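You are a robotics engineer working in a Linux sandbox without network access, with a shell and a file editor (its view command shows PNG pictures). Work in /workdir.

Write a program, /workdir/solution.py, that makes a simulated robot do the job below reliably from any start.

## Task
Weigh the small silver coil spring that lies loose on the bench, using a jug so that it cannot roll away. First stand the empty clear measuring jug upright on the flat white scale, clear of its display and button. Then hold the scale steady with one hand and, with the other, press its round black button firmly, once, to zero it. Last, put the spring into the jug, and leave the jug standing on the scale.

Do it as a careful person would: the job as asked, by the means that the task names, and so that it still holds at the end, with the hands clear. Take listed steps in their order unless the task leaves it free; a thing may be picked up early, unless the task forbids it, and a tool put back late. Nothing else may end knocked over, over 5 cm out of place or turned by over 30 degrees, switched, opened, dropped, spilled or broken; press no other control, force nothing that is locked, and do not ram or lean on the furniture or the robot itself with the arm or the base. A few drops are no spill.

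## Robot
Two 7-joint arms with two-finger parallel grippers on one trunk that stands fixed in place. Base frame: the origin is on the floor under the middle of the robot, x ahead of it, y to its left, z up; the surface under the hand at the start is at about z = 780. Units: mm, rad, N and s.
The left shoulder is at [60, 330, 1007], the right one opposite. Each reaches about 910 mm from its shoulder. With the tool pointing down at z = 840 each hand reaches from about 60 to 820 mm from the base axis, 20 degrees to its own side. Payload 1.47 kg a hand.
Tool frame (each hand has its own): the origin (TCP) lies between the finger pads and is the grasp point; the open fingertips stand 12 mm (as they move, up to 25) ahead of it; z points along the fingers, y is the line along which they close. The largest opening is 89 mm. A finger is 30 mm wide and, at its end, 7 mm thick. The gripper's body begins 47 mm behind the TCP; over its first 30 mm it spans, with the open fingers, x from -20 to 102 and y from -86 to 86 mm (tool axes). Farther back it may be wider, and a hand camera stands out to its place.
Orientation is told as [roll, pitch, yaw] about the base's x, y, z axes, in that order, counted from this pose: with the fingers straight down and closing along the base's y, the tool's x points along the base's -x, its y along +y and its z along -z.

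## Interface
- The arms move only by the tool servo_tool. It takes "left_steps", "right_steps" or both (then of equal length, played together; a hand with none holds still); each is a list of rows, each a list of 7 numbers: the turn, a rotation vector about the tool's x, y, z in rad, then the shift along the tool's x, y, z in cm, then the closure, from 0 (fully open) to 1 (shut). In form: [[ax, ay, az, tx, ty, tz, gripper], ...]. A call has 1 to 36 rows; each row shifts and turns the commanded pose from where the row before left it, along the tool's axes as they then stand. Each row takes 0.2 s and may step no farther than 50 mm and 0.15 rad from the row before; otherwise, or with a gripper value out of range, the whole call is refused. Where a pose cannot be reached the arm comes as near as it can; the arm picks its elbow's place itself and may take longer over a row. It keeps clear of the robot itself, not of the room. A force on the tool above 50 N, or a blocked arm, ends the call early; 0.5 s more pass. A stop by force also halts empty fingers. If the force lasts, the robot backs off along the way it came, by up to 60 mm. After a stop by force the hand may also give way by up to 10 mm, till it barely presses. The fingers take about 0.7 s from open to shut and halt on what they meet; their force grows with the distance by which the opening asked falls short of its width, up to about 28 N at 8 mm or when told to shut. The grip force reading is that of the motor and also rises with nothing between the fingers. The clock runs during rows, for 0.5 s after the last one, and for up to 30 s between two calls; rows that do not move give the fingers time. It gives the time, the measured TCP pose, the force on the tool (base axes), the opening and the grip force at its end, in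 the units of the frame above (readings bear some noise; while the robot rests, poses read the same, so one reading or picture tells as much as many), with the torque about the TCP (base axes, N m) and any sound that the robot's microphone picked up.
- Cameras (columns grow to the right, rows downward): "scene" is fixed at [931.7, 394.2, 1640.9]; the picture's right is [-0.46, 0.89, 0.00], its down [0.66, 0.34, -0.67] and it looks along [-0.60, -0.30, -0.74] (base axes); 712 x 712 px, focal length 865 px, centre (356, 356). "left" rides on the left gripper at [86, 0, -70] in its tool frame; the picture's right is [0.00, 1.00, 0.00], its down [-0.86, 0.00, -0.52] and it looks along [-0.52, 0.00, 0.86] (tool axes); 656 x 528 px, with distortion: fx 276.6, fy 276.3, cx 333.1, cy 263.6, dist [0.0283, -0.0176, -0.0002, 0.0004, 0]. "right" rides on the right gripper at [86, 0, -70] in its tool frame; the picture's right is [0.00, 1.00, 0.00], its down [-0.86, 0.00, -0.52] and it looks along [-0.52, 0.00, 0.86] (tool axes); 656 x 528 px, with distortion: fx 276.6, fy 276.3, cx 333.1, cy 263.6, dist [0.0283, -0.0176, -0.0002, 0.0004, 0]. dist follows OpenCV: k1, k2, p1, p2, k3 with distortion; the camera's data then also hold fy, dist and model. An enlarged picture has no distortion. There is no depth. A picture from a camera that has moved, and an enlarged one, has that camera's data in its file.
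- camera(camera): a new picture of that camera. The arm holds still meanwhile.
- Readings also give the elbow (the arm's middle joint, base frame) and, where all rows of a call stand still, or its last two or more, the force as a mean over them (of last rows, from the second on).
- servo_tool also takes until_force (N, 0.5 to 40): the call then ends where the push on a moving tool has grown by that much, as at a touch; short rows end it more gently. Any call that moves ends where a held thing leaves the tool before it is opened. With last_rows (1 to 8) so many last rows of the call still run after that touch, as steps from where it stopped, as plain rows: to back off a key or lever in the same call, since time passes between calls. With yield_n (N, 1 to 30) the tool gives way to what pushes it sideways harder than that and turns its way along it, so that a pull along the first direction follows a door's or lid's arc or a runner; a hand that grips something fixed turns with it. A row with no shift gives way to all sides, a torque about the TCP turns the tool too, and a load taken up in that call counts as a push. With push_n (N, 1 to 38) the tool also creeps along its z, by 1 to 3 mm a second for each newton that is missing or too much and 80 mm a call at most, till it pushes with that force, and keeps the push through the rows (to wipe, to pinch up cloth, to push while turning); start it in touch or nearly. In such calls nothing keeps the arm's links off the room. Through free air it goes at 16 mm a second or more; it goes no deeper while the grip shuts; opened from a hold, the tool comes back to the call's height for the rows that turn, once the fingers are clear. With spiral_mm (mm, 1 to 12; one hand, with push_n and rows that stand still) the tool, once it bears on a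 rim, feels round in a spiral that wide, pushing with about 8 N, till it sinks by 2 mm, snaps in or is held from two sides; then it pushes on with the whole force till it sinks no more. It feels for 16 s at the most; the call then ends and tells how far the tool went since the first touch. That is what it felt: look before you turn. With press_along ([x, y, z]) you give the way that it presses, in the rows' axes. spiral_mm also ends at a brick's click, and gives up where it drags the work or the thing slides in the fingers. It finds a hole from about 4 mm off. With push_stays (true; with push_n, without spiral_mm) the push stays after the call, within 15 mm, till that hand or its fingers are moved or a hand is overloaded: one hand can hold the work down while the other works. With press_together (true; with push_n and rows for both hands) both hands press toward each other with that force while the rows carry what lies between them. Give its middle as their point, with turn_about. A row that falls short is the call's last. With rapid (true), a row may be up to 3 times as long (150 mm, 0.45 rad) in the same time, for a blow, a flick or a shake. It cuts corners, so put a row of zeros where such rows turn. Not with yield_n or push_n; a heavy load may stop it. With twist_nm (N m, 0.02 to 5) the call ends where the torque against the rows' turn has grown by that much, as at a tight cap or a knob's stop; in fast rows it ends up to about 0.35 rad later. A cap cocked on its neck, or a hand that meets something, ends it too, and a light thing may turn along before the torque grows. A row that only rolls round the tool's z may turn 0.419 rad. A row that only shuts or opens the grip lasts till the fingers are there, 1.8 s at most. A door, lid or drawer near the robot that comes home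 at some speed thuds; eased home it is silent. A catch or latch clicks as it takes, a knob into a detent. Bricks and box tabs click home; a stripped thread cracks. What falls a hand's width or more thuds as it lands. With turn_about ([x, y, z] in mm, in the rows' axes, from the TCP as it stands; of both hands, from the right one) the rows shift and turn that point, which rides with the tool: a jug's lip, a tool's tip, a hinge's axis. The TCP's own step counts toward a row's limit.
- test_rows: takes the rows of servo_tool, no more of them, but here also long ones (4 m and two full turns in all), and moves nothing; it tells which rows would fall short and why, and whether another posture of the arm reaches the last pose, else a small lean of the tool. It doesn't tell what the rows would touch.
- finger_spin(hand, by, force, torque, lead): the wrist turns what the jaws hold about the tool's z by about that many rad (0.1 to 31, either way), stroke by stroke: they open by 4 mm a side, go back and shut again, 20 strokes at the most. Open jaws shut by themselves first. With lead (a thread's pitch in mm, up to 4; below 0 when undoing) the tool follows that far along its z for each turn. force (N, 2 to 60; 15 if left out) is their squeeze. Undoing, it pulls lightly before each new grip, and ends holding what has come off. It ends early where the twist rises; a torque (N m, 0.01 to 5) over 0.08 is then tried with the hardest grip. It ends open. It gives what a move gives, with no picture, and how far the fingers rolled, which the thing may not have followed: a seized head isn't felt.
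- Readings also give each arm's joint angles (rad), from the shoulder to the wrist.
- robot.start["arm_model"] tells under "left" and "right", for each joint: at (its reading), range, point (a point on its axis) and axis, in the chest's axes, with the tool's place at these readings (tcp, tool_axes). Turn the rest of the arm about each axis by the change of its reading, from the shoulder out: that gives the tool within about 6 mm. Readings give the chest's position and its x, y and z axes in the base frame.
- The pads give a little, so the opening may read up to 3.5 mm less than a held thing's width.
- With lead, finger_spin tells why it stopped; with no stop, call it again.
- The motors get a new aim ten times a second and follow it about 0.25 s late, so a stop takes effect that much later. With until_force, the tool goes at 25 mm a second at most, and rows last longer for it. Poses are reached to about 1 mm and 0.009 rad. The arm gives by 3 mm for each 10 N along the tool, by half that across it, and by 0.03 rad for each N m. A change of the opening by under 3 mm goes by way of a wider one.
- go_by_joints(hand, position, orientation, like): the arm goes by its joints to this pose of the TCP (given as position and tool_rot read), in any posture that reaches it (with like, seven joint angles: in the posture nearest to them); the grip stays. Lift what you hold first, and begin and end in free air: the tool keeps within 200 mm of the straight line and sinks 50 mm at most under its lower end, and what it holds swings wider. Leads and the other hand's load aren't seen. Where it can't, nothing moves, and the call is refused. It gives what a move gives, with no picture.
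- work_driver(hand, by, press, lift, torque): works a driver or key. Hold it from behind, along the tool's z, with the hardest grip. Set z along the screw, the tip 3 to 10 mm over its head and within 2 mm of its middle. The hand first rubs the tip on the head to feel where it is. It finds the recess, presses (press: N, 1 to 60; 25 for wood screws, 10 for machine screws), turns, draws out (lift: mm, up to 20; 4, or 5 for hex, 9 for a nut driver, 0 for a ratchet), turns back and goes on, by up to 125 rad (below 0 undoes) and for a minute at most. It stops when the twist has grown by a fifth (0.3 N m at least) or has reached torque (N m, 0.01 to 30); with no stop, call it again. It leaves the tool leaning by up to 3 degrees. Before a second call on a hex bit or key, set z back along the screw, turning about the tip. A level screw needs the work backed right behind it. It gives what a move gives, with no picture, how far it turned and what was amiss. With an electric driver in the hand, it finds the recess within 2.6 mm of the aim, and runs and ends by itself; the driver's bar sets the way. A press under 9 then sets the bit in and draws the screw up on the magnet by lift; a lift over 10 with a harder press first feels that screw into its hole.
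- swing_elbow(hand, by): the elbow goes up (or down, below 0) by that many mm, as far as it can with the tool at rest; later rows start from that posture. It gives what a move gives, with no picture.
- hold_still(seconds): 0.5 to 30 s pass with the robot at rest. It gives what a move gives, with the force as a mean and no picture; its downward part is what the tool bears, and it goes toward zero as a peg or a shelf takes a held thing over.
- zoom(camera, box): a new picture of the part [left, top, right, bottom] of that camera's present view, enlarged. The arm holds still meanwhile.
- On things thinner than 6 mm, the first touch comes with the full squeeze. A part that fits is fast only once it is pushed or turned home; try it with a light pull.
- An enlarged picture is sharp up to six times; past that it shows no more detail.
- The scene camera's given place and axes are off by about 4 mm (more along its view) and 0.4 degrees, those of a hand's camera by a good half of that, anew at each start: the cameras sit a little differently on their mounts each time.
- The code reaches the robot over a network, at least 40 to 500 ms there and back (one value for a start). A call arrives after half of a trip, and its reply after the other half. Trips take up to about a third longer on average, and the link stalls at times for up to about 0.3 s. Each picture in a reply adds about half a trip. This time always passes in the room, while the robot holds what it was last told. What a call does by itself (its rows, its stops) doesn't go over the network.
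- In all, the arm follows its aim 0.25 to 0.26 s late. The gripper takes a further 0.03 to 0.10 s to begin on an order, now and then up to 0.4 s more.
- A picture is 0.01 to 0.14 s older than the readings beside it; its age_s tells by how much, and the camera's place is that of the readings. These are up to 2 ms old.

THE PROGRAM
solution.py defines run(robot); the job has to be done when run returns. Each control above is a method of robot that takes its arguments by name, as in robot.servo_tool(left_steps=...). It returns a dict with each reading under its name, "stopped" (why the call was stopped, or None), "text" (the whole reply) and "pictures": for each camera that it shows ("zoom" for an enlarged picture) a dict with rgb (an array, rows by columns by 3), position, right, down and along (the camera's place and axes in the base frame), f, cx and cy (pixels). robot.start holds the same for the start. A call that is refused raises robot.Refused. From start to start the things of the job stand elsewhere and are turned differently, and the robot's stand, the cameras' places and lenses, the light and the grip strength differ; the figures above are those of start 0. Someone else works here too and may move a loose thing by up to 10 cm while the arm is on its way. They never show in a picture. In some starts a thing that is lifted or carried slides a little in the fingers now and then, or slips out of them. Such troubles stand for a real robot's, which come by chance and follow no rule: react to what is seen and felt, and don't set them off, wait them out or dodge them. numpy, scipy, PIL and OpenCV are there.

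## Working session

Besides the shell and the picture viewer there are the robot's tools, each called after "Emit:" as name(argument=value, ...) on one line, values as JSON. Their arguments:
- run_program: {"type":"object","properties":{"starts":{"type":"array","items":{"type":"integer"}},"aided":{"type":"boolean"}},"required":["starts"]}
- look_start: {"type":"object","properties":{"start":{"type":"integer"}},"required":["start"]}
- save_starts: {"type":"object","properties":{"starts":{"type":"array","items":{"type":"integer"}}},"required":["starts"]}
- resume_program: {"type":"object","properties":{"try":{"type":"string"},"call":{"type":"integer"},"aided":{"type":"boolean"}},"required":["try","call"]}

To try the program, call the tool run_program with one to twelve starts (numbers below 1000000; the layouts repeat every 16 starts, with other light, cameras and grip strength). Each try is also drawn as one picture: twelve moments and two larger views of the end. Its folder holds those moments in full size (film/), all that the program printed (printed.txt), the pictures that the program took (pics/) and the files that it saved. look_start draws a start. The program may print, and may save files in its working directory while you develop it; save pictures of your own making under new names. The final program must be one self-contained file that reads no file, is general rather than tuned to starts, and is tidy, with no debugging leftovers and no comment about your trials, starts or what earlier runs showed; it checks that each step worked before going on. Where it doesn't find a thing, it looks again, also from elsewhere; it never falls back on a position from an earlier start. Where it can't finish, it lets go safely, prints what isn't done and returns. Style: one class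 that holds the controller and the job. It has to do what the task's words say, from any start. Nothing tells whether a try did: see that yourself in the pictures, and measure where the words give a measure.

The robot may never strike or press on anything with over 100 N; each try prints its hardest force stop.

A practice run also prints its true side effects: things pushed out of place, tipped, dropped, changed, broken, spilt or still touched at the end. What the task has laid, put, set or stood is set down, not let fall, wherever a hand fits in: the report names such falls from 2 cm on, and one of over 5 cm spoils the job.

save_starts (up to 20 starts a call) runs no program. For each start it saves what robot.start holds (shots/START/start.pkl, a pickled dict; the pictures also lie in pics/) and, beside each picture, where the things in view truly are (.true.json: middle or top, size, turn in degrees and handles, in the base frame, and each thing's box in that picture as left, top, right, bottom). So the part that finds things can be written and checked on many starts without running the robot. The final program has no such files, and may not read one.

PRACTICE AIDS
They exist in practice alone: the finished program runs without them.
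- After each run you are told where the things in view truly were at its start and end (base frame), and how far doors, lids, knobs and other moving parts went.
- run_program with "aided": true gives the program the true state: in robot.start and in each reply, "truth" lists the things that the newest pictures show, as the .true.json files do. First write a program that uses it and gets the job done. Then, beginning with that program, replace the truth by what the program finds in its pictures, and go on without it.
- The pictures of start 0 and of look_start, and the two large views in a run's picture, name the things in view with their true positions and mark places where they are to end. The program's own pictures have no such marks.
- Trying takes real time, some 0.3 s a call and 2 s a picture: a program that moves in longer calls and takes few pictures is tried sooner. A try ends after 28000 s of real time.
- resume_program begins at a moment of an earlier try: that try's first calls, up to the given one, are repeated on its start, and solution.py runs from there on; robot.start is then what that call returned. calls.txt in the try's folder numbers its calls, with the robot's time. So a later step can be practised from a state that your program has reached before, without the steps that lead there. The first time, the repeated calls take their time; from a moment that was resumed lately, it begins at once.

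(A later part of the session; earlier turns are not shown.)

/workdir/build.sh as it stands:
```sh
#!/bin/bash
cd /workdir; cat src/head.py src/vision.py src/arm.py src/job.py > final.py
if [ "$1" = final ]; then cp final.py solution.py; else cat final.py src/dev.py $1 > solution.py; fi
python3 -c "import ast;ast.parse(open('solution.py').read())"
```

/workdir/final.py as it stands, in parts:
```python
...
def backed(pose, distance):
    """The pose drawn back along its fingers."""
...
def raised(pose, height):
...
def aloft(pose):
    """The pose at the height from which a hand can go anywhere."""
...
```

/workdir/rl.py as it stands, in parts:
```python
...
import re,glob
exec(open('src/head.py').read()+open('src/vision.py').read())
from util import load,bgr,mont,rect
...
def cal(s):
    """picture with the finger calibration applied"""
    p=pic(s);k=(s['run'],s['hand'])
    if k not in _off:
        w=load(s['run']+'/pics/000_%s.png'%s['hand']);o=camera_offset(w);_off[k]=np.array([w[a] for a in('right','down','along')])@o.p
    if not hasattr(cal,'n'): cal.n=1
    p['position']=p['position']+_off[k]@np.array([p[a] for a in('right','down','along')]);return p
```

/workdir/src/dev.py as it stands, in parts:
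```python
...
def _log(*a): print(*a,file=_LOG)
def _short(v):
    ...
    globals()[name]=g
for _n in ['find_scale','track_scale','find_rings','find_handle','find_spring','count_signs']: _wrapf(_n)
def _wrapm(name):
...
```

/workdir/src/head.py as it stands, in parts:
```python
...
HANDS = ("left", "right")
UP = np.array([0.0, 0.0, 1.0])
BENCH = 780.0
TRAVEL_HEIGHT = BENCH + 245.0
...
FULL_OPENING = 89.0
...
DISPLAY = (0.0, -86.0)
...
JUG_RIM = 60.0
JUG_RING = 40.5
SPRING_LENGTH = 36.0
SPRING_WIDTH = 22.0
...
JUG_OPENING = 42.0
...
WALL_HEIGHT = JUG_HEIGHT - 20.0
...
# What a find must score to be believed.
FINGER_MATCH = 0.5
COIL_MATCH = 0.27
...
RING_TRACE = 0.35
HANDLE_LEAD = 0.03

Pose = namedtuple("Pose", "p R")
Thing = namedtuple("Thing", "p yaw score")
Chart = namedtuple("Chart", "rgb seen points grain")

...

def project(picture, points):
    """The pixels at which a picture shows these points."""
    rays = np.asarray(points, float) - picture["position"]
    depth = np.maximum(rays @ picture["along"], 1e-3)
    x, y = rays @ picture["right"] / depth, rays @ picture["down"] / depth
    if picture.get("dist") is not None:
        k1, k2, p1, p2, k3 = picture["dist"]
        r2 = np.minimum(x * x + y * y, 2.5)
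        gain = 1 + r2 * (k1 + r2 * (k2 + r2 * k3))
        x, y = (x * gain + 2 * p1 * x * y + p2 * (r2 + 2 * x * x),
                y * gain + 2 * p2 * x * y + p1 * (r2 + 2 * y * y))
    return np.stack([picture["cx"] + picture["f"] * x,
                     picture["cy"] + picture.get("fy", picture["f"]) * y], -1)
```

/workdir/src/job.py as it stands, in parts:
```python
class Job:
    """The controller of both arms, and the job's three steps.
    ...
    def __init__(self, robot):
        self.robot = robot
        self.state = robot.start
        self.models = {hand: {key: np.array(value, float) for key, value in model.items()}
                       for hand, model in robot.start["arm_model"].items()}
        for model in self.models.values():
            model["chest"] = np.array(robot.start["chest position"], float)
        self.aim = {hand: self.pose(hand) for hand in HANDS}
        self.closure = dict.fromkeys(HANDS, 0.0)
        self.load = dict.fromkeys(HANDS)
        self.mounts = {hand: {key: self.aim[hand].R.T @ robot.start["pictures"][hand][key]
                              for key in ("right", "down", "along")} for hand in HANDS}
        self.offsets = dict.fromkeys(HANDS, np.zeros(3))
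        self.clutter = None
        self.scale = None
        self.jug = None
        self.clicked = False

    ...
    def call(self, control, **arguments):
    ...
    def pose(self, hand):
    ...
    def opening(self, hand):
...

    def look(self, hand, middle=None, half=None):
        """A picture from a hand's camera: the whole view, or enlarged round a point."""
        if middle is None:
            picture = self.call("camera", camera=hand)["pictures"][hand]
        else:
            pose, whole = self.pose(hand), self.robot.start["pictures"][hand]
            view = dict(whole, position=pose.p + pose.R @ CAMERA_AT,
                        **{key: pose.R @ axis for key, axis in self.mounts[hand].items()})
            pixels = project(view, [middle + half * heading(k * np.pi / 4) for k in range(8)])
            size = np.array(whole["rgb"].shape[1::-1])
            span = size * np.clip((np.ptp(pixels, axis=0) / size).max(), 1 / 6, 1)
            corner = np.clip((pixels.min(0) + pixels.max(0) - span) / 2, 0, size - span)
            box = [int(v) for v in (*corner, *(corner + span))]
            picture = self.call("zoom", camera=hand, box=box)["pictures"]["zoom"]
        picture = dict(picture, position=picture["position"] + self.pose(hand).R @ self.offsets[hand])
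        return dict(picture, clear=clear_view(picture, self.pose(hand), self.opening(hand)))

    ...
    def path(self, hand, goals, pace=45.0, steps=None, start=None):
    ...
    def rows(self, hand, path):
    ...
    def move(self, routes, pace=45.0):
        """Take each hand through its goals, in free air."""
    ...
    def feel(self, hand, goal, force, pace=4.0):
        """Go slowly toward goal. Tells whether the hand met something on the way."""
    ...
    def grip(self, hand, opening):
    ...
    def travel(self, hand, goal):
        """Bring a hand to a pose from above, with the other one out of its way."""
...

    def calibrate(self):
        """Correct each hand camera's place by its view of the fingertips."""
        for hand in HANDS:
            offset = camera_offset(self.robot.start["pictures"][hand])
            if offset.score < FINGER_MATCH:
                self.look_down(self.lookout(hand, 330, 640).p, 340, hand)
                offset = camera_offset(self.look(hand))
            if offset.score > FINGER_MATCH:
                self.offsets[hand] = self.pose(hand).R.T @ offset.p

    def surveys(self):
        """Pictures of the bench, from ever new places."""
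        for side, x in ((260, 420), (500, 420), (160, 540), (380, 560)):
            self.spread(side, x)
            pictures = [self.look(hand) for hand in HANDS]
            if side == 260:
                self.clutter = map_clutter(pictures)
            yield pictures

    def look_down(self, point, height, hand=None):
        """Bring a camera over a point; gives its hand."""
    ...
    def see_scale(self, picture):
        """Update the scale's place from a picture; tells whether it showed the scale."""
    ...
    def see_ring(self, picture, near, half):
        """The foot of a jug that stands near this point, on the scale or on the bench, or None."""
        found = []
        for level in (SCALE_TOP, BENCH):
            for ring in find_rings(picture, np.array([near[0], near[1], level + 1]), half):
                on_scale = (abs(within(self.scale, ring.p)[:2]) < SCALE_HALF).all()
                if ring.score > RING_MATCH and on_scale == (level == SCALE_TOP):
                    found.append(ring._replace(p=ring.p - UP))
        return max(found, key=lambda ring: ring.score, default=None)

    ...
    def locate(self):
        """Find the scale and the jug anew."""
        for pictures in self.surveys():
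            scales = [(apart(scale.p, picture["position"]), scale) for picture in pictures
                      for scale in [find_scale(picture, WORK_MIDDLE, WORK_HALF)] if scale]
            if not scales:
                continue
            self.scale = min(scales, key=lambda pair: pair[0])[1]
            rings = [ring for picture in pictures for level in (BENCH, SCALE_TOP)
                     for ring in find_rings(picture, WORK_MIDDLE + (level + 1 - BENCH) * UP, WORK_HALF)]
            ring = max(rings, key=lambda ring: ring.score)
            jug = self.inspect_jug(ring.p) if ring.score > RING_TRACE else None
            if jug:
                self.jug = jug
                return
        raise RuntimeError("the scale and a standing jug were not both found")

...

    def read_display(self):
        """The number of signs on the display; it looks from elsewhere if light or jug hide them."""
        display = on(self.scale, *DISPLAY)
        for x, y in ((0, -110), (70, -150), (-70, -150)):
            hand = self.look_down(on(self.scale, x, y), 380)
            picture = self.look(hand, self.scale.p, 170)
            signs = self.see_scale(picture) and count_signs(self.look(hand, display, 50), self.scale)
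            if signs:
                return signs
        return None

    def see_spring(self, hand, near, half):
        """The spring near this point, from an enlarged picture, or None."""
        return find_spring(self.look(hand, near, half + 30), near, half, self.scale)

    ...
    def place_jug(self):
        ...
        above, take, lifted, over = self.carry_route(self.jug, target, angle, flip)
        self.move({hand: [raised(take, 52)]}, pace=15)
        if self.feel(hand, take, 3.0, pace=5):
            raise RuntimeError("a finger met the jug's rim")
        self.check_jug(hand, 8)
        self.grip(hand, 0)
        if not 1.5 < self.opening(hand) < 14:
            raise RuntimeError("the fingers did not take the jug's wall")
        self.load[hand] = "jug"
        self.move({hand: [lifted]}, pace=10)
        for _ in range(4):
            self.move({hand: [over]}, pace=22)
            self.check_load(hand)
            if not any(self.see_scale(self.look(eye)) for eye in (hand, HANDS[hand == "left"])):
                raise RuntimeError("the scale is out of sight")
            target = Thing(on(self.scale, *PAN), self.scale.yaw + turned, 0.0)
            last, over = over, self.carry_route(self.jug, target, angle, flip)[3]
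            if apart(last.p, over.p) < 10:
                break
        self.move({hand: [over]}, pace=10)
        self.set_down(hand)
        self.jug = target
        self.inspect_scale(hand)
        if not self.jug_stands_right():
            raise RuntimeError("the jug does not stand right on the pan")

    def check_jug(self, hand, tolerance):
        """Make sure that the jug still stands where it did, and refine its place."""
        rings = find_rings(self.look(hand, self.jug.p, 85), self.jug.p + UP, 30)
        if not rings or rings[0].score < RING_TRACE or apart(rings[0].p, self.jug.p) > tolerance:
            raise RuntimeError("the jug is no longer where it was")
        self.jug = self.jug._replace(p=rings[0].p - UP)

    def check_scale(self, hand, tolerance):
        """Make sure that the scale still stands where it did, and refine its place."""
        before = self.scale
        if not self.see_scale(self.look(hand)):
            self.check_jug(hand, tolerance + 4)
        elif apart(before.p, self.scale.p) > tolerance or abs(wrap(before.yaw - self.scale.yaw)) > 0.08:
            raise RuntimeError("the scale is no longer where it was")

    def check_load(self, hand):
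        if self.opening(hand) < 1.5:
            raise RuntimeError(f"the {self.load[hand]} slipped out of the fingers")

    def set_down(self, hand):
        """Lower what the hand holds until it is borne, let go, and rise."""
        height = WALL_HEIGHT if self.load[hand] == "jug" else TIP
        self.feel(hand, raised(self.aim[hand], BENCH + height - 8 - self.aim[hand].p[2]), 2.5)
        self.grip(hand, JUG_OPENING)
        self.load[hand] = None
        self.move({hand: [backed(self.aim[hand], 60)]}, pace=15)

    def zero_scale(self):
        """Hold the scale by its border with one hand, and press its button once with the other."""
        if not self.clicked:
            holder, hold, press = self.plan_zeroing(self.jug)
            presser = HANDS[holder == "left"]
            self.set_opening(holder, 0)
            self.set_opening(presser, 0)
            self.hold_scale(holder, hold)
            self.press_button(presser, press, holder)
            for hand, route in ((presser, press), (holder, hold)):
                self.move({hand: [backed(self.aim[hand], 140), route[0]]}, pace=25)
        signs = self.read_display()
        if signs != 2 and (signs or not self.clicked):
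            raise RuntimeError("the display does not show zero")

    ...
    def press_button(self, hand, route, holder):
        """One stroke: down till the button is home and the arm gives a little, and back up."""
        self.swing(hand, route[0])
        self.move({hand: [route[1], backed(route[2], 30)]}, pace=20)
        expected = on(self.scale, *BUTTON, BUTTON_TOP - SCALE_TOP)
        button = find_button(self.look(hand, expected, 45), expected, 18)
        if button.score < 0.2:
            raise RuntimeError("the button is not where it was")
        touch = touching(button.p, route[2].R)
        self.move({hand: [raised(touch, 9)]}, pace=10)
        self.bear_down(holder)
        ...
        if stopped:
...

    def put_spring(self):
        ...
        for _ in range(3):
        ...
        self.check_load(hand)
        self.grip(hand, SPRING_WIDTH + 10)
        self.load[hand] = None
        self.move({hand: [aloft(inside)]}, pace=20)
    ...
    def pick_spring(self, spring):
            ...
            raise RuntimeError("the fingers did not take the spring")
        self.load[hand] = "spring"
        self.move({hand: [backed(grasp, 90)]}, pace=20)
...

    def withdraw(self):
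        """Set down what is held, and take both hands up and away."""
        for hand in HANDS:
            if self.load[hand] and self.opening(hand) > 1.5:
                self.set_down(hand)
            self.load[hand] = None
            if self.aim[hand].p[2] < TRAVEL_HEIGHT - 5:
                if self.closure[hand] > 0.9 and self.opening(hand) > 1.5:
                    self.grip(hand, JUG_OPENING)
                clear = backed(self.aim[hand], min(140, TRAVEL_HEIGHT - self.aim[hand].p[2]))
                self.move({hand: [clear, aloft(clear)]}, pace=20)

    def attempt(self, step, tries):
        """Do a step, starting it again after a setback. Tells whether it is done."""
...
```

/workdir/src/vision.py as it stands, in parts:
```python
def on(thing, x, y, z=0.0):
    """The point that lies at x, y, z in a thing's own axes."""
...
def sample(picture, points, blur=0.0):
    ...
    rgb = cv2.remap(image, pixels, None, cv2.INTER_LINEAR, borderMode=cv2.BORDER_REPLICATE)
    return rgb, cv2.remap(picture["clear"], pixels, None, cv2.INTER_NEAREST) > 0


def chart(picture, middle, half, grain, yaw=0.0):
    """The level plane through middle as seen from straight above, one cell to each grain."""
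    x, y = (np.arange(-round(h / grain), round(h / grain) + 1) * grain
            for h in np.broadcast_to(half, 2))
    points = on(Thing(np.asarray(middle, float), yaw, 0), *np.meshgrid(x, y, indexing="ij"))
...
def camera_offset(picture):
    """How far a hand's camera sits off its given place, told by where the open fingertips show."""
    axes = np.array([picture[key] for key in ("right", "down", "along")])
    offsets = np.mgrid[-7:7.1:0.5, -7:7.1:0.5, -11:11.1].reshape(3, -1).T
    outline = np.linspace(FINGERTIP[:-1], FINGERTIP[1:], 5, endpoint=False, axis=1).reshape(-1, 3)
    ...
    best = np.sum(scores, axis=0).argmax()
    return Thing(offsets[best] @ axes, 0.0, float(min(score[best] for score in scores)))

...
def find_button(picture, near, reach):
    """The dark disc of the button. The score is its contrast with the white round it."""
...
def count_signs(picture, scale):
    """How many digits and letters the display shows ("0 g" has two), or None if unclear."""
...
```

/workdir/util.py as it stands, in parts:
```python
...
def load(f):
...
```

```bash
cd /workdir && python3 - <<'E'
import re
def sub(f,a,b,n=1):
    s=open(f).read(); assert s.count(a)>=1,(f,a); 
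    if n==1: assert s.count(a)==1,(f,a,s.count(a))
    open(f,'w').write(s.replace(a,b))
H,V,J='src/head.py','src/vision.py','src/job.py'
sub(H,'JUG_RING = 40.5','JUG_RING = 40.0')
sub(H,'FINGER_MATCH = 0.5','FINGER_MATCH = 0.42')
sub(V,'''    """How far a hand's camera sits off its given place, told by where the open fingertips show."""
    axes = np.array([picture[key] for key in ("right", "down", "along")])
''','''    """How far a hand's camera sits off its given place, in its own axes, by the open fingertips."""
    axes = camera_axes(picture)
''')
sub(V,'return Thing(offsets[best] @ axes, 0.0,','return Thing(offsets[best], 0.0,')
sub(H,'''def project(picture, points):''','''def camera_axes(picture):
    return np.array([picture[key] for key in ("right", "down", "along")])


def project(picture, points):''')
sub(J,'''        self.offsets = dict.fromkeys(HANDS, np.zeros(3))
''','''        self.offsets = dict.fromkeys(HANDS, Thing(np.zeros(3), 0.0, FINGER_MATCH))
        for hand in HANDS:
            self.calibrate(hand, robot.start["pictures"][hand])
''')
s=open(J).read()
a=s.index('    def calibrate(self):'); b=s.index('    def surveys(self):')
s=s[:a]+s[b:]
open(J,'w').write(s)
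sub(J,'''    def look(self, hand, middle=None, half=None):''','''    def calibrate(self, hand, picture):
        """Correct a camera's place by the clearest view so far of its hand's open fingertips."""
        if self.opening(hand) > FULL_OPENING - 1:
            self.offsets[hand] = max(self.offsets[hand], camera_offset(picture),
                                     key=lambda offset: offset.score)

    def look(self, hand, middle=None, half=None):''')
sub(J,'''            picture = self.call("camera", camera=hand)["pictures"][hand]
''','''            picture = self.call("camera", camera=hand)["pictures"][hand]
            self.calibrate(hand, picture)
''')
sub(J,'''        picture = dict(picture, position=picture["position"] + self.pose(hand).R @ self.offsets[hand])
''','''        picture = dict(picture, position=picture["position"] + self.offsets[hand].p @ camera_axes(picture))
''')
sub(J,'''np.array([near[0], near[1], level + 1]), half):''','''np.array([near[0], near[1], level]), half):''')
sub(J,'found.append(ring._replace(p=ring.p - UP))','found.append(ring)')
sub(J,'WORK_MIDDLE + (level + 1 - BENCH) * UP','WORK_MIDDLE + (level - BENCH) * UP')
sub(J,'self.jug.p + UP, 30)','self.jug.p, 30)')
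sub(J,'self.jug._replace(p=rings[0].p - UP)','self.jug._replace(p=rings[0].p)')
sub(J,'[route[1], backed(route[2], 30)]','[route[1], backed(route[2], 70)]')
sub(J,'''        self.move({hand: [raised(touch, 9)]}, pace=10)''','''        self.move({hand: [backed(raised(touch, 9), 25), raised(touch, 9)]}, pace=10)''')
# carrying: go on with the last known place when the scale does not show
sub(J,'''            if not any(self.see_scale(self.look(eye)) for eye in (hand, HANDS[hand == "left"])):
                raise RuntimeError("the scale is out of sight")
''','''            if not self.see_scale(self.look(hand)):
                self.see_scale(self.look(HANDS[hand == "left"]))
''')
# loads
sub(J,'''        self.load = dict.fromkeys(HANDS)
''','''        self.load = None
''')
sub(H,'''Chart = namedtuple''','''Load = namedtuple("Load", "name hand grasp")
Chart = namedtuple''')
sub(J,'self.load[hand] = "jug"','self.load = Load("jug", hand, take)')
sub(J,'self.load[hand] = "spring"','self.load = Load("spring", hand, grasp)')
sub(J,'''        self.move({hand: [over]}, pace=10)
        self.set_down(hand)
''','''        self.move({hand: [over]}, pace=10)
        self.set_down(hand, BENCH + WALL_HEIGHT)
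''')
s=open(J).read()
a=s.index('    def check_load(self, hand):'); b=s.index('    def zero_scale(self):')
s=s[:a]+'''    def check_load(self, hand):
        if self.opening(hand) < 1.5:
            raise RuntimeError(f"the {self.load.name} slipped out of the fingers")

    def set_down(self, hand, level):
        """Lower what the hand holds until it is borne, at about this level; let go, and rise."""
        self.feel(hand, raised(self.aim[hand], level - 8 - self.aim[hand].p[2]), 2.5)
        self.grip(hand, JUG_OPENING)
        self.load = None
        self.move({hand: [backed(self.aim[hand], 60)]}, pace=15)

    def put_back(self):
        """Set what is held down where it was taken."""
        name, hand, grasp = self.load
        if name == "spring":
            self.travel(hand, backed(grasp, 90))
        self.move({hand: [raised(grasp, min(self.aim[hand].p[2] - grasp.p[2], 40))]}, pace=20)
        self.set_down(hand, grasp.p[2])

'''+s[b:]
a=s.index('    def withdraw(self):'); b=s.index('    def attempt(self')
s=s[:a]+'''    def withdraw(self):
        """Put back what is held, and take both hands up."""
        if self.load and self.opening(self.load.hand) > 1.5:
            self.put_back()
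        self.load = None
        for hand in HANDS:
            if self.aim[hand].p[2] < TRAVEL_HEIGHT - 5:
                if self.closure[hand] > 0.9 and self.opening(hand) > 1.5:
                    self.grip(hand, JUG_OPENING)
                clear = backed(self.aim[hand], min(140, TRAVEL_HEIGHT - self.aim[hand].p[2]))
                self.move({hand: [clear, aloft(clear)]}, pace=20)

'''+s[b:]
s=s.replace('''        self.grip(hand, SPRING_WIDTH + 10)
        self.load[hand] = None''','''        self.grip(hand, SPRING_WIDTH + 10)
        self.load = None''')
assert 'self.load[' not in s
a=s.index('    def read_display(self):'); b=s.index('    def see_spring(self')
s=s[:a]+'''    def read_display(self, wished):
        """How many signs the display shows, or None; a reading not wished is checked from elsewhere."""
        readings = []
        for x, y in ((0, -110), (70, -150), (-70, -150)):
            hand = self.look_down(on(self.scale, x, y), 380)
            if self.see_scale(self.look(hand, self.scale.p, 170)):
                signs = count_signs(self.look(hand, on(self.scale, *DISPLAY), 50), self.scale)
                if signs == wished:
                    return signs
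                readings += [signs] if signs else []
        return readings[0] if len(readings) > 1 else None

'''+s[b:]
s=s.replace('''        signs = self.read_display()
        if signs != 2 and''','''        signs = self.read_display(ZERO_SIGNS)
        if signs != ZERO_SIGNS and''')
open(J,'w').write(s)
sub(H,'''HANDLE_LEAD = 0.03
''','''HANDLE_LEAD = 0.03
ZERO_SIGNS = len("0g")
''')
s=open('src/dev.py').read()
s=s.replace("'find_spring','count_signs']","'find_spring','count_signs','camera_offset']")
s=s.replace("    return r\nJob.call=_c","    return r\nJob.call=_c\n_fb=find_button\ndef find_button(p,n,r):\n    t=_fb(p,n,r)\n    if r>5: _log('      find_button',_short(t))\n    return t")
open('src/dev.py','w').write(s)
s=open('rl.py').read()
s=s.replace("_off[k]=np.array([w[a] for a in('right','down','along')])@o.p","_off[k]=o.p")
open('rl.py','w').write(s)
E
./build.sh; python3 -m pyflakes final.py 2>&1 | head
```

```text
python3.13: No module named pyflakes
```

Emit:
run_program(starts=[17,20,21,25,26,27,28,29,30,31], aided=true)

```text
start 17: the program ran to its end; ended at 149 s after 95 calls; force stops 0; side effects: none; picture: runs/016_start17/film.png
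truly, at the start (base frame, mm): measuring jug middle [432.0, 341.0, 852.0], turned 17.0 degrees; parts scale pan top [506.0, 68.0, 798.0], turned -161.0 degrees; parts scale middle [500.0, 85.0, 789.0], turned -161.0 degrees; parts scale tare button middle [420.0, 149.0, 799.0], slid to -0.0 (shut 0.0, open 2.0); coil spring middle [595.0, -290.0, 791.0], turned -144.0 degrees; thread tape spool middle [500.0, -225.0, 787.0], turned -90.0 degrees
truly, at the end (base frame, mm): measuring jug middle [519.0, 69.0, 870.0], turned 4.0 degrees; parts scale pan top [506.0, 68.0, 798.0], turned -161.0 degrees; parts scale middle [500.0, 85.0, 789.0], turned -161.0 degrees; parts scale tare button middle [420.0, 149.0, 799.0], slid to -0.0 (shut 0.0, open 2.0); coil spring middle [539.0, 67.0, 813.0], turned -90.0 degrees; thread tape spool middle [500.0, -225.0, 787.0], turned -90.0 degrees
truly, parts that move: parts scale tare button slides from 0 (shut) to 2 (open) mm: -0 at the start, -0 to -0 on the way, -0 at the end; inner red case latch turns from 0 (shut) to 110 (open) degrees: 0 at the start, 0 to 0 on the way, 0 at the end; carton end flap turns from -70 (shut) to 40 (open) degrees: -0.1 at the start, -0.1 to -0.1 on the way, -0.1 at the end; bit case latch turns from 0 (shut) to 100 (open) degrees: -0 at the start, -0 to -0 on the way, -0 at the end; bit case lid turns from 0 (shut) to 100 (open) degrees: -0 at the start, -0 to -0 on the way, -0 at the end
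Done.

start 20: the program ran to its end; ended at 153 s after 89 calls; force stops 0; side effects: none; picture: runs/016_start20/film.png
truly, at the start (base frame, mm): measuring jug middle [532.0, 490.0, 852.0], turned 17.0 degrees; parts scale pan top [492.0, 116.0, 798.0], turned -80.0 degrees; parts scale middle [474.0, 113.0, 789.0], turned -80.0 degrees; parts scale tare button middle [399.0, 44.0, 799.0], slid to -0.0 (shut 0.0, open 2.0); coil spring middle [420.0, -59.0, 791.0], turned -129.0 degrees
truly, at the end (base frame, mm): measuring jug middle [506.0, 111.0, 870.0], turned -22.0 degrees; parts scale pan top [492.0, 116.0, 798.0], turned -80.0 degrees; parts scale middle [474.0, 113.0, 789.0], turned -80.0 degrees; parts scale tare button middle [399.0, 44.0, 799.0], slid to -0.0 (shut 0.0, open 2.0); coil spring middle [466.0, 133.0, 813.0], turned -113.0 degrees; thread tape spool middle [500.0, -228.0, 787.0], turned -90.0 degrees
truly, parts that move: parts scale tare button slides from 0 (shut) to 2 (open) mm: -0 at the start, -0 to -0 on the way, -0 at the end; inner red case latch turns from 0 (shut) to 110 (open) degrees: 0 at the start, 0 to 0 on the way, 0 at the end; outer red case latch turns from 0 (shut) to 110 (open) degrees: 0 at the start, 0 to 0 on the way, 0 at the end; red case lid turns from 0 (shut) to 100 (open) degrees: -0 at the start, -0 to -0 on the way, -0 at the end
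Done.

start 21: the program ran to its end; ended at 166 s after 109 calls; force stops 0; side effects: none; picture: runs/016_start21/film.png
truly, at the start (base frame, mm): measuring jug middle [601.0, 414.0, 852.0], turned 90.0 degrees; parts scale pan top [581.0, 168.0, 798.0], turned -128.0 degrees; parts scale middle [567.0, 179.0, 789.0], turned -128.0 degrees; parts scale tare button middle [465.0, 189.0, 799.0], slid to -0.0 (shut 0.0, open 2.0); coil spring middle [368.0, 154.0, 791.0], turned -26.0 degrees; thread tape spool middle [500.0, -97.0, 787.0], turned -90.0 degrees
truly, at the end (base frame, mm): measuring jug middle [586.0, 182.0, 870.0], turned 69.0 degrees; parts scale pan top [581.0, 168.0, 798.0], turned -128.0 degrees; parts scale middle [567.0, 179.0, 789.0], turned -128.0 degrees; parts scale tare button middle [465.0, 189.0, 799.0], slid to -0.0 (shut 0.0, open 2.0); coil spring middle [607.0, 186.0, 813.0], turned -65.0 degrees
truly, parts that move: parts scale tare button slides from 0 (shut) to 2 (open) mm: -0 at the start, -0 to -0 on the way, -0 at the end; inner red case latch turns from 0 (shut) to 110 (open) degrees: 0 at the start, 0 to 0 on the way, 0 at the end; red case lid turns from 0 (shut) to 100 (open) degrees: -0 at the start, -0 to -0 on the way, -0 at the end; outer red case latch turns from 0 (shut) to 110 (open) degrees: 0 at the start, 0 to 0 on the way, 0 at the end
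place_jug: the jug is no longer where it was
Done.

start 25: the program ran to its end; ended at 511 s after 346 calls; force stops 0; side effects: none; picture: runs/016_start25/film.png
truly, at the start (base frame, mm): measuring jug middle [551.0, 475.0, 852.0], turned -107.0 degrees; parts scale pan top [616.0, 74.0, 798.0], turned -33.0 degrees; parts scale middle [606.0, 59.0, 789.0], turned -33.0 degrees; parts scale tare button middle [606.0, -43.0, 799.0], slid to -0.0 (shut 0.0, open 2.0); coil spring middle [471.0, -129.0, 791.0], turned -159.0 degrees
truly, at the end (base frame, mm): measuring jug middle [603.0, 80.0, 870.0], turned 146.0 degrees; parts scale pan top [616.0, 74.0, 798.0], turned -33.0 degrees; parts scale middle [606.0, 59.0, 789.0], turned -33.0 degrees; parts scale tare button middle [606.0, -43.0, 799.0], slid to -0.0 (shut 0.0, open 2.0); coil spring middle [480.0, -151.0, 791.0], turned -160.0 degrees; thread tape spool middle [500.0, -259.0, 787.0], turned -90.0 degrees
truly, parts that move: parts scale tare button slides from 0 (shut) to 2 (open) mm: -0 at the start, -0 to -0 on the way, -0 at the end; inner red case latch turns from 0 (shut) to 110 (open) degrees: 0 at the start, 0 to 0 on the way, 0 at the end; outer red case latch turns from 0 (shut) to 110 (open) degrees: 0 at the start, 0 to 0 on the way, 0 at the end; red case lid turns from 0 (shut) to 100 (open) degrees: -0 at the start, -0 to -0 on the way, -0 at the end; carton end flap turns from -70 (shut) to 40 (open) degrees: -0.1 at the start, -0.1 to -0.1 on the way, -0.1 at the end; bit case latch turns from 0 (shut) to 100 (open) degrees: -0 at the start, -0 to -0 on the way, -0 at the end; bit case lid turns from 0 (shut) to 100 (open) degrees: -0 at the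 start, -0 to -0 on the way, -0 at the end
put_spring: there is no free way to reach into the jug
put_spring: there is no free way to reach into the jug
put_spring: there is no free way to reach into the jug
put_spring: there is no free way to reach into the jug
put_spring: there is no free way to reach into the jug
put_spring: there is no free way to reach into the jug
put_spring: there is no free way to reach into the jug
put_spring: there is no free way to reach into the jug
Not done: the spring is not in the jug

start 26: the program ran to its end; ended at 181 s after 107 calls; force stops 0; side effects: none; picture: runs/016_start26/film.png
truly, at the start (base frame, mm): measuring jug middle [490.0, 393.0, 852.0], turned -55.0 degrees; parts scale pan top [468.0, 144.0, 798.0], turned 61.0 degrees; parts scale middle [484.0, 136.0, 789.0], turned 61.0 degrees; parts scale tare button middle [586.0, 143.0, 799.0], slid to -0.0 (shut 0.0, open 2.0); coil spring middle [442.0, -350.0, 791.0], turned 92.0 degrees
truly, at the end (base frame, mm): measuring jug middle [464.0, 130.0, 870.0], turned -112.0 degrees; parts scale pan top [468.0, 144.0, 798.0], turned 61.0 degrees; parts scale middle [484.0, 136.0, 789.0], turned 61.0 degrees; parts scale tare button middle [586.0, 143.0, 799.0], slid to -0.0 (shut 0.0, open 2.0); coil spring middle [442.0, -350.0, 791.0], turned 92.0 degrees; thread tape spool middle [380.0, -370.0, 787.0], turned -90.0 degrees
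truly, parts that move: parts scale tare button slides from 0 (shut) to 2 (open) mm: -0 at the start, -0 to -0 on the way, -0 at the end; inner red case latch turns from 0 (shut) to 110 (open) degrees: 0 at the start, 0 to 0 on the way, 0 at the end; outer red case latch turns from 0 (shut) to 110 (open) degrees: 0 at the start, 0 to 0 on the way, 0 at the end; red case lid turns from 0 (shut) to 100 (open) degrees: -0 at the start, -0 to -0 on the way, -0 at the end
place_jug: the jug is no longer where it was
zero_scale: the right hand did not get where it was sent
zero_scale: the right hand did not get where it was sent
zero_scale: the right hand did not get where it was sent
zero_scale: the right hand did not get where it was sent
Not done: the scale is not zeroed; the spring is not in the jug

start 27: the program ran to its end; ended at 158 s after 106 calls; force stops 0; side effects: none; picture: runs/016_start27/film.png
truly, at the start (base frame, mm): measuring jug middle [495.0, 372.0, 852.0], turned 50.0 degrees; parts scale pan top [568.0, 16.0, 798.0], turned -117.0 degrees; parts scale middle [552.0, 24.0, 789.0], turned -117.0 degrees; parts scale tare button middle [450.0, 13.0, 799.0], slid to -0.0 (shut 0.0, open 2.0); coil spring middle [602.0, -246.0, 791.0], turned -102.0 degrees; thread tape spool middle [500.0, -198.0, 787.0], turned -90.0 degrees
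truly, at the end (base frame, mm): measuring jug middle [578.0, 25.0, 870.0], turned 48.0 degrees; parts scale pan top [568.0, 16.0, 798.0], turned -116.0 degrees; parts scale middle [552.0, 24.0, 789.0], turned -116.0 degrees; parts scale tare button middle [450.0, 13.0, 799.0], slid to -0.0 (shut 0.0, open 2.0); coil spring middle [574.0, 12.0, 813.0], turned -58.0 degrees; thread tape spool middle [500.0, -198.0, 787.0], turned -90.0 degrees
truly, parts that move: parts scale tare button slides from 0 (shut) to 2 (open) mm: -0 at the start, -0 to -0 on the way, -0 at the end; inner red case latch turns from 0 (shut) to 110 (open) degrees: 0 at the start, 0 to 0 on the way, 0 at the end; outer red case latch turns from 0 (shut) to 110 (open) degrees: 0 at the start, 0 to 0 on the way, 0 at the end; red case lid turns from 0 (shut) to 100 (open) degrees: -0 at the start, -0 to -0 on the way, -0 at the end; bit case latch turns from 0 (shut) to 100 (open) degrees: -0 at the start, -0 to -0 on the way, -0 at the end; bit case lid turns from 0 (shut) to 100 (open) degrees: -0 at the start, -0 to -0 on the way, -0 at the end
place_jug: the jug is no longer where it was
Done.

start 28: the program ran to its end; ended at 523 s after 348 calls; force stops 0; side effects: none; picture: runs/016_start28/film.png
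truly, at the start (base frame, mm): measuring jug middle [607.0, 457.0, 852.0], turned -110.0 degrees; parts scale pan top [519.0, 192.0, 798.0], turned 174.0 degrees; parts scale middle [521.0, 210.0, 789.0], turned 174.0 degrees; parts scale tare button middle [476.0, 301.0, 799.0], slid to -0.0 (shut 0.0, open 2.0); coil spring middle [429.0, -43.0, 791.0], turned -125.0 degrees
truly, at the end (base frame, mm): measuring jug middle [507.0, 188.0, 870.0], turned -166.0 degrees; parts scale pan top [519.0, 192.0, 798.0], turned 174.0 degrees; parts scale middle [521.0, 210.0, 789.0], turned 174.0 degrees; parts scale tare button middle [476.0, 301.0, 799.0], slid to -0.0 (shut 0.0, open 2.0); coil spring middle [427.0, -31.0, 791.0], turned -121.0 degrees; thread tape spool middle [550.0, -190.0, 787.0], turned -90.0 degrees
truly, parts that move: parts scale tare button slides from 0 (shut) to 2 (open) mm: -0 at the start, -0 to -0 on the way, -0 at the end; inner red case latch turns from 0 (shut) to 110 (open) degrees: 0 at the start, 0 to 0 on the way, 0 at the end; outer red case latch turns from 0 (shut) to 110 (open) degrees: 0 at the start, 0 to 0 on the way, 0 at the end; red case lid turns from 0 (shut) to 100 (open) degrees: -0 at the start, -0 to -0 on the way, -0 at the end
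put_spring: there is no free way to reach into the jug
put_spring: there is no free way to reach into the jug
put_spring: there is no free way to reach into the jug
put_spring: there is no free way to reach into the jug
put_spring: there is no free way to reach into the jug
put_spring: there is no free way to reach into the jug
put_spring: there is no free way to reach into the jug
put_spring: there is no free way to reach into the jug
Not done: the spring is not in the jug

start 29: the program ran to its end; ended at 139 s after 94 calls; force stops 0; side effects: none; picture: runs/016_start29/film.png
truly, at the start (base frame, mm): measuring jug middle [638.0, 337.0, 852.0], turned 23.0 degrees; parts scale pan top [591.0, 65.0, 798.0], turned 158.0 degrees; parts scale middle [598.0, 82.0, 789.0], turned 158.0 degrees; parts scale tare button middle [580.0, 183.0, 799.0], slid to -0.0 (shut 0.0, open 2.0); coil spring middle [422.0, 20.0, 791.0], turned 60.0 degrees
truly, at the end (base frame, mm): measuring jug middle [606.0, 60.0, 870.0], turned -21.0 degrees; parts scale pan top [591.0, 65.0, 798.0], turned 157.0 degrees; parts scale middle [598.0, 82.0, 789.0], turned 157.0 degrees; parts scale tare button middle [580.0, 182.0, 799.0], slid to -0.0 (shut 0.0, open 2.0); coil spring middle [599.0, 71.0, 813.0], turned 61.0 degrees; thread tape spool middle [550.0, -266.0, 787.0], turned -90.0 degrees
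truly, parts that move: parts scale tare button slides from 0 (shut) to 2 (open) mm: -0 at the start, -0 to -0 on the way, -0 at the end; inner red case latch turns from 0 (shut) to 110 (open) degrees: 0 at the start, 0 to 0 on the way, 0 at the end; red case lid turns from 0 (shut) to 100 (open) degrees: -0 at the start, -0 to -0 on the way, -0 at the end; outer red case latch turns from 0 (shut) to 110 (open) degrees: 0 at the start, 0 to 0 on the way, 0 at the end
Done.

start 30: the program ran to its end; ended at 146 s after 93 calls; force stops 0; side effects: none; picture: runs/016_start30/film.png
truly, at the start (base frame, mm): measuring jug middle [607.0, 515.0, 852.0], turned 93.0 degrees; parts scale pan top [553.0, -18.0, 798.0], turned 104.0 degrees; parts scale middle [570.0, -14.0, 789.0], turned 104.0 degrees; parts scale tare button middle [640.0, 60.0, 799.0], slid to -0.0 (shut 0.0, open 2.0); coil spring middle [392.0, 25.0, 791.0], turned 129.0 degrees
truly, at the end (base frame, mm): measuring jug middle [553.0, -5.0, 870.0], turned 105.0 degrees; parts scale pan top [553.0, -18.0, 798.0], turned 104.0 degrees; parts scale middle [570.0, -14.0, 789.0], turned 104.0 degrees; parts scale tare button middle [640.0, 60.0, 799.0], slid to -0.0 (shut 0.0, open 2.0); coil spring middle [550.0, -22.0, 813.0], turned 141.0 degrees; thread tape spool middle [500.0, -261.0, 787.0], turned -90.0 degrees
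truly, parts that move: parts scale tare button slides from 0 (shut) to 2 (open) mm: -0 at the start, -0 to -0 on the way, -0 at the end; outer red case latch turns from 0 (shut) to 110 (open) degrees: 0 at the start, 0 to 0 on the way, 0 at the end; inner red case latch turns from 0 (shut) to 110 (open) degrees: 0 at the start, 0 to 0 on the way, 0 at the end; red case lid turns from 0 (shut) to 100 (open) degrees: -0 at the start, -0 to -0 on the way, -0 at the end; carton end flap turns from -70 (shut) to 40 (open) degrees: -0.1 at the start, -0.1 to -0.1 on the way, -0.1 at the end
Done.

start 31: the program ran to its end; ended at 165 s after 107 calls; force stops 0; side effects: none; picture: runs/016_start31/film.png
truly, at the start (base frame, mm): measuring jug middle [488.0, 362.0, 852.0], turned -75.0 degrees; parts scale pan top [437.0, -34.0, 798.0], turned 37.0 degrees; parts scale middle [448.0, -48.0, 789.0], turned 37.0 degrees; parts scale tare button middle [544.0, -83.0, 799.0], slid to -0.0 (shut 0.0, open 2.0); coil spring middle [537.0, -398.0, 791.0], turned 68.0 degrees; thread tape spool middle [423.0, -320.0, 787.0], turned -90.0 degrees
truly, at the end (base frame, mm): measuring jug middle [427.0, -44.0, 870.0], turned -143.0 degrees; parts scale pan top [437.0, -34.0, 798.0], turned 37.0 degrees; parts scale middle [448.0, -48.0, 789.0], turned 37.0 degrees; parts scale tare button middle [544.0, -83.0, 799.0], slid to -0.0 (shut 0.0, open 2.0); coil spring middle [439.0, -31.0, 813.0], turned 120.0 degrees; thread tape spool middle [423.0, -320.0, 787.0], turned -90.0 degrees
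truly, parts that move: parts scale tare button slides from 0 (shut) to 2 (open) mm: -0 at the start, -0 to -0 on the way, -0 at the end; inner red case latch turns from 0 (shut) to 110 (open) degrees: 0 at the start, 0 to 0 on the way, 0 at the end; outer red case latch turns from 0 (shut) to 110 (open) degrees: 0 at the start, 0 to 0 on the way, 0 at the end; carton end flap turns from -70 (shut) to 40 (open) degrees: -0.1 at the start, -0.1 to -0.1 on the way, -0.1 at the end; carton bottom flap turns from -100 (shut) to 30 (open) degrees: 0.1 at the start, 0.1 to 0.1 on the way, 0.1 at the end; carton top flap turns from -60 (shut) to 65 (open) degrees: 0 at the start, 0 to 0 on the way, 0 at the end; bit case latch turns from 0 (shut) to 100 (open) degrees: -0 at the start, -0 to -0 on the way, -0 at the end; bit case lid turns from 0 (shut) to 100 (open) degrees: -0 at the start, -0 to -0 on the way, -0 at the end
place_jug: the jug is no longer where it was
Done.
```

```bash
cd /workdir && grep -n "!!" runs/016_start26/log.txt | head -5; n=$(grep -n "!! move" runs/016_start26/log.txt | head -1 | cut -d: -f1); sed -n "$((n-22)),$((n+2))p" runs/016_start26/log.txt | cut -c1-420
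```

```text
44:!! place_jug RuntimeError('the jug is no longer where it was')
134:!! move RuntimeError('the right hand did not get where it was sent')
135:!! hold_scale RuntimeError('the right hand did not get where it was sent')
136:!! zero_scale RuntimeError('the right hand did not get where it was sent')
179:!! move RuntimeError('the right hand did not get where it was sent')
#44 t73.6 go_by_joints  left [409.8, 144.9, 1075.6] F[0.8, 0.9, 0.0] o88.8 [ 0.61 -0.64  0.02  2.48 -0.39  0.88  0.81] [ 0.64 -0.63 -0.01  2.47 -0.41  0.9   0.82]
#45 t74.7 servo_tool  left [409.8, 144.9, 1075.4] F[-0.2, -0.3, -0.4] o88.8
   move [{left:[P([ 410.  144. 1076.] y180 l31@-180)]}] -> None 0.0s
#46 tNone zoom left
      truth ing jug [464.0, 130.0, 870.0] y-112.0 t0; s scale [484.0, 136.0, 789.0] y61.0 t0;  spring [442.0, -350.0, 791.0] y92.0 t17;
      find_scale T([482.3 135.3 798. ] 62 s1.00)
      find_rings [T([467.4 142.9 798. ] 0 s0.90)]
      find_rings [T([429.4  17.9 780. ] 0 s0.31)]
      find_handle T([467.4 142.9 798. ] -111 s0.07)
   place_jug [] -> None 7.5s
   costs hold the scale and press its button [1.25 1.61]
   plan_zeroing [T([467.4 142.9 798. ] -111 s0.10)] -> [right [P([ 274.  191. 1025.] y-28 l35@-208) P([274. 191. 941.] y-28 l35@-208) P([350. 150. 818.] y-28 l35@-208)] [P([ 602.  143. 1025.] y-90 l8@0) P([602. 143. 974.] y-90 l8@0) P([581. 143. 826.] y-90 l8@0)]] 1.4s
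#47 t78.8 go_by_joints  left [382.2, 450.4, 1156.1] F[-0.1, 0.0, -0.2] o88.8 [-0.53 -0.82  0.01  2.36  0.3   1.14 -0.58] [-0.52 -0.82  0.    2.36  0.29  1.14 -0.58]
#48 t80.4 servo_tool  left [382.7, 450.0, 1155.9] F[-0.2, -0.7, 0.4] o0.0
   move [{left:[P([ 383.  450. 1156.] y180 l31@-180)]}] -> None 0.0s
#49 t83.4 go_by_joints  right [273.4, 191.0, 1024.8] F[0.2, 0.1, 0.1] o88.9 [ 1.48  0.43 -0.09  1.38 -0.54  1.55 -1.17] [ 1.51  0.43 -0.12  1.39 -0.53  1.54 -1.18]
#50 t85.0 servo_tool  right [273.4, 190.8, 1025.0] F[0.8, -0.7, -0.2] o0.2
   move [{right:[P([ 274.  191. 1025.] y-28 l35@-208)]}] -> None 0.0s
#51 tNone camera right
      truth ing jug [464.0, 130.0, 870.0] y-112.0 t0; s scale [484.0, 136.0, 789.0] y61.0 t0;  spring [442.0, -350.0, 791.0] y92.0 t17;
      find_scale T([482.5 136.2 798. ] 61 s0.91)
#52 t86.1 servo_tool  right [273.4, 190.8, 1025.0] F[0.2, -0.3, 0.1] o0.2
!! move RuntimeError('the right hand did not get where it was sent')
!! hold_scale RuntimeError('the right hand did not get where it was sent')
!! zero_scale RuntimeError('the right hand did not get where it was sent')
```

```bash
cd /workdir && for s in 25 28; do n=$(grep -n "reach into" runs/016_start$s/log.txt | head -1 | cut -d: -f1); sed -n "$((n-22)),$((n+2))p" runs/016_start$s/log.txt | grep -v truth | cut -c1-260; echo; done; python3 - <<'E'
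import pickle
s=pickle.load(open('/workdir/shots/0/start.pkl','rb'))
for h in('left','right'):
    print(h,s['arm_model'][h]['range'],s['arm_model'][h]['point'][0])
E
```

```text
   plan_pick [T([ 465.  -132.5  791. ] 24 s0.67)] -> [right 1 0.00] 0.1s
#65 t98.5 go_by_joints  left [382.8, 450.2, 1155.6] F[1.0, -0.5, -0.1] o89.0 [-0.53 -0.82  0.01  2.35  0.3   1.14 -0.59] [-0.52 -0.82  0.    2.36  0.29  1.14 -0.58]
#66 t99.5 servo_tool  left [382.9, 449.7, 1155.6] F[0.1, 0.2, 0.3] o89.0
   move [{left:[P([ 383.  450. 1156.] y180 l31@-180)]}] -> None 0.0s
#67 t101.3 go_by_joints  right [465.0, -132.0, 1024.7] F[-0.8, 0.3, 0.4] o88.9 [ 0.47 -0.09 -0.01  1.98  0.    1.26  0.03] [ 0.45 -0.09  0.    1.98  0.    1.26  0.03]
#68 t102.6 servo_tool  right [464.9, -132.3, 1024.8] F[-0.1, 0.6, -0.1] o46.3
   move [{right:[P([ 465. -132. 1025.] y-156 l0@-90)]}] -> None 0.0s
#69 tNone zoom right
      find_spring T([ 470.5 -131.5  791. ] 20 s0.69)
#70 t105.0 servo_tool  right [469.8, -132.0, 896.3] F[0.9, 0.2, -0.1] o46.3
   move [{right:[P([ 470. -132.  896.] y-160 l0@-90)]}] -> None 0.0s
#71 tNone zoom right
      find_spring T([ 469.5 -131.5  791. ] 20 s0.38)
#72 t106.9 servo_tool  right [470.4, -132.9, 842.6] F[0.8, 0.9, 0.7] o46.3
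   move [{right:[P([ 470. -132.  842.] y-160 l0@-90)]}] -> None 0.0s
#73 t109.2 servo_tool  right [468.7, -131.7, 806.8] F[-0.2, -1.2, -0.7] o46.3
   feel [right P([ 470. -132.  806.] y-160 l0@-90) 3.00] -> False 0.0s
#74 t110.4 servo_tool  right [468.9, -131.5, 806.6] F[-0.1, 0.8, 1.4] o22.2
#75 t112.2 servo_tool  right [469.5, -132.2, 895.2] F[-0.2, 0.0, -0.6] o22.2
   move [{right:[P([ 470. -132.  896.] y-160 l0@-90)]}] -> None 0.0s
   costs reach into the jug [inf inf inf]
!! put_spring RuntimeError('there is no free way to reach into the jug')
#76 t113.5 servo_tool  right [469.0, -131.8, 1021.3] F[0.4, 0.5, 0.2] o22.2

   plan_pick [T([427.5 -46.  791. ] 56 s0.60)] -> [right 1 0.00] 0.1s
#67 t106.4 go_by_joints  left [382.8, 450.2, 1155.3] F[-0.3, 0.0, -1.4] o88.9 [-0.53 -0.82  0.01  2.36  0.3   1.14 -0.59] [-0.52 -0.82  0.    2.36  0.29  1.14 -0.58]
#68 t107.4 servo_tool  left [382.8, 450.0, 1155.4] F[0.0, -0.1, -0.2] o88.9
   move [{left:[P([ 383.  450. 1156.] y180 l31@-180)]}] -> None 0.0s
#69 t109.2 go_by_joints  right [427.0, -45.1, 1025.0] F[0.4, 0.0, -0.2] o88.7 [ 0.62 -0.04  0.03  1.92  0.    1.26 -0.32] [ 0.66 -0.05  0.    1.93  0.    1.26 -0.32]
#70 t110.7 servo_tool  right [427.4, -45.9, 1025.3] F[0.1, -0.8, 0.3] o46.2
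   move [{right:[P([ 428.  -46. 1025.] y-124 l0@-90)]}] -> None 0.0s
#71 tNone zoom right
      find_spring T([429.  -43.5 791. ] 56 s0.67)
#72 t113.2 servo_tool  right [429.6, -44.5, 896.7] F[-0.6, -1.1, -0.1] o46.2
   move [{right:[P([429. -44. 896.] y-124 l0@-90)]}] -> None 0.0s
#73 tNone zoom right
      find_spring T([428.5 -44.  791. ] 56 s0.42)
#74 t115.2 servo_tool  right [428.7, -43.9, 842.5] F[0.5, 0.0, 0.1] o46.2
   move [{right:[P([428. -44. 842.] y-124 l0@-90)]}] -> None 0.0s
#75 t117.6 servo_tool  right [428.5, -43.9, 806.7] F[-0.5, 0.4, -0.6] o46.2
   feel [right P([428. -44. 806.] y-124 l0@-90) 3.00] -> False 0.0s
#76 t118.9 servo_tool  right [428.7, -43.8, 806.6] F[0.2, 0.1, -0.2] o21.8
#77 t120.7 servo_tool  right [429.0, -43.8, 897.6] F[0.1, -0.9, -0.7] o21.8
   move [{right:[P([428. -44. 896.] y-124 l0@-90)]}] -> None 0.0s
   costs reach into the jug [inf inf inf]
!! put_spring RuntimeError('there is no free way to reach into the jug')
#78 t122.2 servo_tool  right [428.9, -44.3, 1024.6] F[-0.3, 0.1, -1.0] o21.8

left [[-3.05433, 3.05433], [-2.02458, 2.05949], [-3.05433, 3.05433], [-0.05236, 3.15905], [-3.05433, 3.05433], [-1.65806, 3.10669], [-3.05433, 3.05433]] [60.0, 330.0, 0.0]
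right [[-3.05433, 3.05433], [-2.02458, 2.05949], [-3.05433, 3.05433], [-0.05236, 3.15905], [-3.05433, 3.05433], [-1.65806, 3.10669], [-3.05433, 3.05433]] [60.0, -330.0, 0.0]
```

```bash
cd /workdir && cat > src/probe1.py <<'E'


def run(robot):
    j=Job(robot)
    h='right'
    a=j.aim[h]
    for d in ((0,0,-84),(0,0,-30),(30,0,-84),(0,-40,-84),(0,-80,-84),(76,-41,-207)):
        r=robot.test_rows(right_steps=j.rows(h,j.path(h,[Pose(a.p+np.array(d,float),a.R)],20)))
        print(d,r['text'][:600], [k for k in r if k not in('text',)][:12])
    r=robot.servo_tool(right_steps=j.rows(h,j.path(h,[raised(a,-84)],20)))
    print(r['text'])
    robot.camera(camera='scene')
E
./build.sh src/probe1.py; sed -n 48,53p runs/016_start26/calls.txt | cut -c1-200
```

```text
48 80.4 s servo_tool
49 83.4 s go_by_joints
50 85.0 s servo_tool
51 85.1 s camera
52 86.1 s servo_tool
53 88.7 s go_by_joints
```

Emit:
resume_program(try="016_start26", call=51, aided=true)

```text
start 26: the program ran to its end; ended at 87 s after 10 calls; force stops 0; side effects: none; picture: runs/017_start26/film.png
truly, at the start (base frame, mm): measuring jug middle [490.0, 393.0, 852.0], turned -55.0 degrees; parts scale pan top [468.0, 144.0, 798.0], turned 61.0 degrees; parts scale middle [484.0, 136.0, 789.0], turned 61.0 degrees; parts scale tare button middle [586.0, 143.0, 799.0], slid to -0.0 (shut 0.0, open 2.0); coil spring middle [442.0, -350.0, 791.0], turned 92.0 degrees
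truly, at the end (base frame, mm): measuring jug middle [464.0, 130.0, 870.0], turned -112.0 degrees; parts scale pan top [468.0, 144.0, 798.0], turned 61.0 degrees; parts scale middle [484.0, 136.0, 789.0], turned 61.0 degrees; parts scale tare button middle [586.0, 143.0, 799.0], slid to -0.0 (shut 0.0, open 2.0); coil spring middle [442.0, -350.0, 791.0], turned 92.0 degrees
truly, parts that move: parts scale tare button slides from 0 (shut) to 2 (open) mm: -0 at the start, -0 to -0 on the way, -0 at the end; inner red case latch turns from 0 (shut) to 110 (open) degrees: 0 at the start, 0 to 0 on the way, 0 at the end; outer red case latch turns from 0 (shut) to 110 (open) degrees: 0 at the start, 0 to 0 on the way, 0 at the end; red case lid turns from 0 (shut) to 100 (open) degrees: -0 at the start, -0 to -0 on the way, -0 at the end
(0, 0, -84) right hand would fall short: row 1, 2, 3, 4, 5 (row 1: the arm would meet the other arm; short by 16.0 mm and 0.0 rad; another posture of the arm reaches the last pose) ['stopped', 'right hand would fall short', 'truth', 'pictures']
(0, 0, -30) right hand would fall short: row 1, 2 (row 1: the arm would meet the other arm; short by 15.0 mm and 0.0 rad; no clear posture reaches the last pose from here; it does with the tool turned by [-0.052, 0.227, -0.105] rad about the base axes) ['stopped', 'right hand would fall short', 'truth', 'pictures']
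(30, 0, -84) right hand would fall short: row 1, 2, 3, 4, 5 (row 1: the arm would meet the other arm; short by 18.0 mm and 0.0 rad; another posture of the arm reaches the last pose) ['stopped', 'right hand would fall short', 'truth', 'pictures']
(0, -40, -84) right hand would fall short: row 1, 2, 3, 4, 5 (row 1: the arm would meet the other arm; short by 18.0 mm and 0.0 rad; another posture of the arm reaches the last pose) ['stopped', 'right hand would fall short', 'truth', 'pictures']
(0, -80, -84) right hand would fall short: row 1, 2, 3, 4, 5, 6 (row 1: the arm would meet the other arm; short by 19.0 mm and 0.0 rad; another posture of the arm reaches the last pose) ['stopped', 'right hand would fall short', 'truth', 'pictures']
(76, -41, -207) right hand would fall short: row 1, 2, 3, 4, 5, 6, 7, 8, 9, 10, 11, 12 (row 1: the arm would meet the other arm; short by 17.0 mm and 0.0 rad; another posture of the arm reaches the last pose) ['stopped', 'right hand would fall short', 'truth', 'pictures']
time: 87.0
left_position: [382.8, 450.3, 1155.9]
left_tool_rot: [-0.002, 0.548, 3.14]
left_contact_force: [0.4, 0.5, 0.3]
left_moment: [-0.02, 0.04, 0.01]
left_opening: 0.1
left_grip_force: 16.1
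left_joint angles: [-0.525, -0.824, 0.007, 2.361, 0.295, 1.134, -0.583]
left_elbow: [-95.4, 239.8, 1245.1]
right_position: [273.4, 190.7, 1025.1]
right_tool_rot: [0.003, -0.613, -0.498]
right_contact_force: [0.5, 0.5, 0.1]
right_moment: [0.01, -0.02, 0.0]
right_opening: 0.0
right_grip_force: 15.9
right_joint angles: [1.482, 0.428, -0.082, 1.388, -0.541, 1.548, -1.168]
right_elbow: [79.5, -160.3, 1251.4]
right hand out of reach, approached as far as the arm can: row 1 (row 1: the arm would meet the other arm; short by 17.0 mm and 0.0 rad)
right joints allow a turn about the tool's z of: [4.363, -1.92]
chest position: [-0.0, -0.3, 1007.0]
chest axes: [[1.0, 0.0, 0.0], [0.0, 1.0, 0.0], [0.0, 0.0, 1.0]]
```

```bash
cd /workdir && ls runs/017_start26/pics | tail -5; python3 - <<'E'
import cv2,glob
f=sorted(glob.glob('/workdir/runs/017_start26/pics/*scene.png'))[-1]
cv2.imwrite('/workdir/m.png',cv2.imread(f))
E
```

```text
066_left.png
067_right.json
067_right.png
075_scene.json
075_scene.png
```

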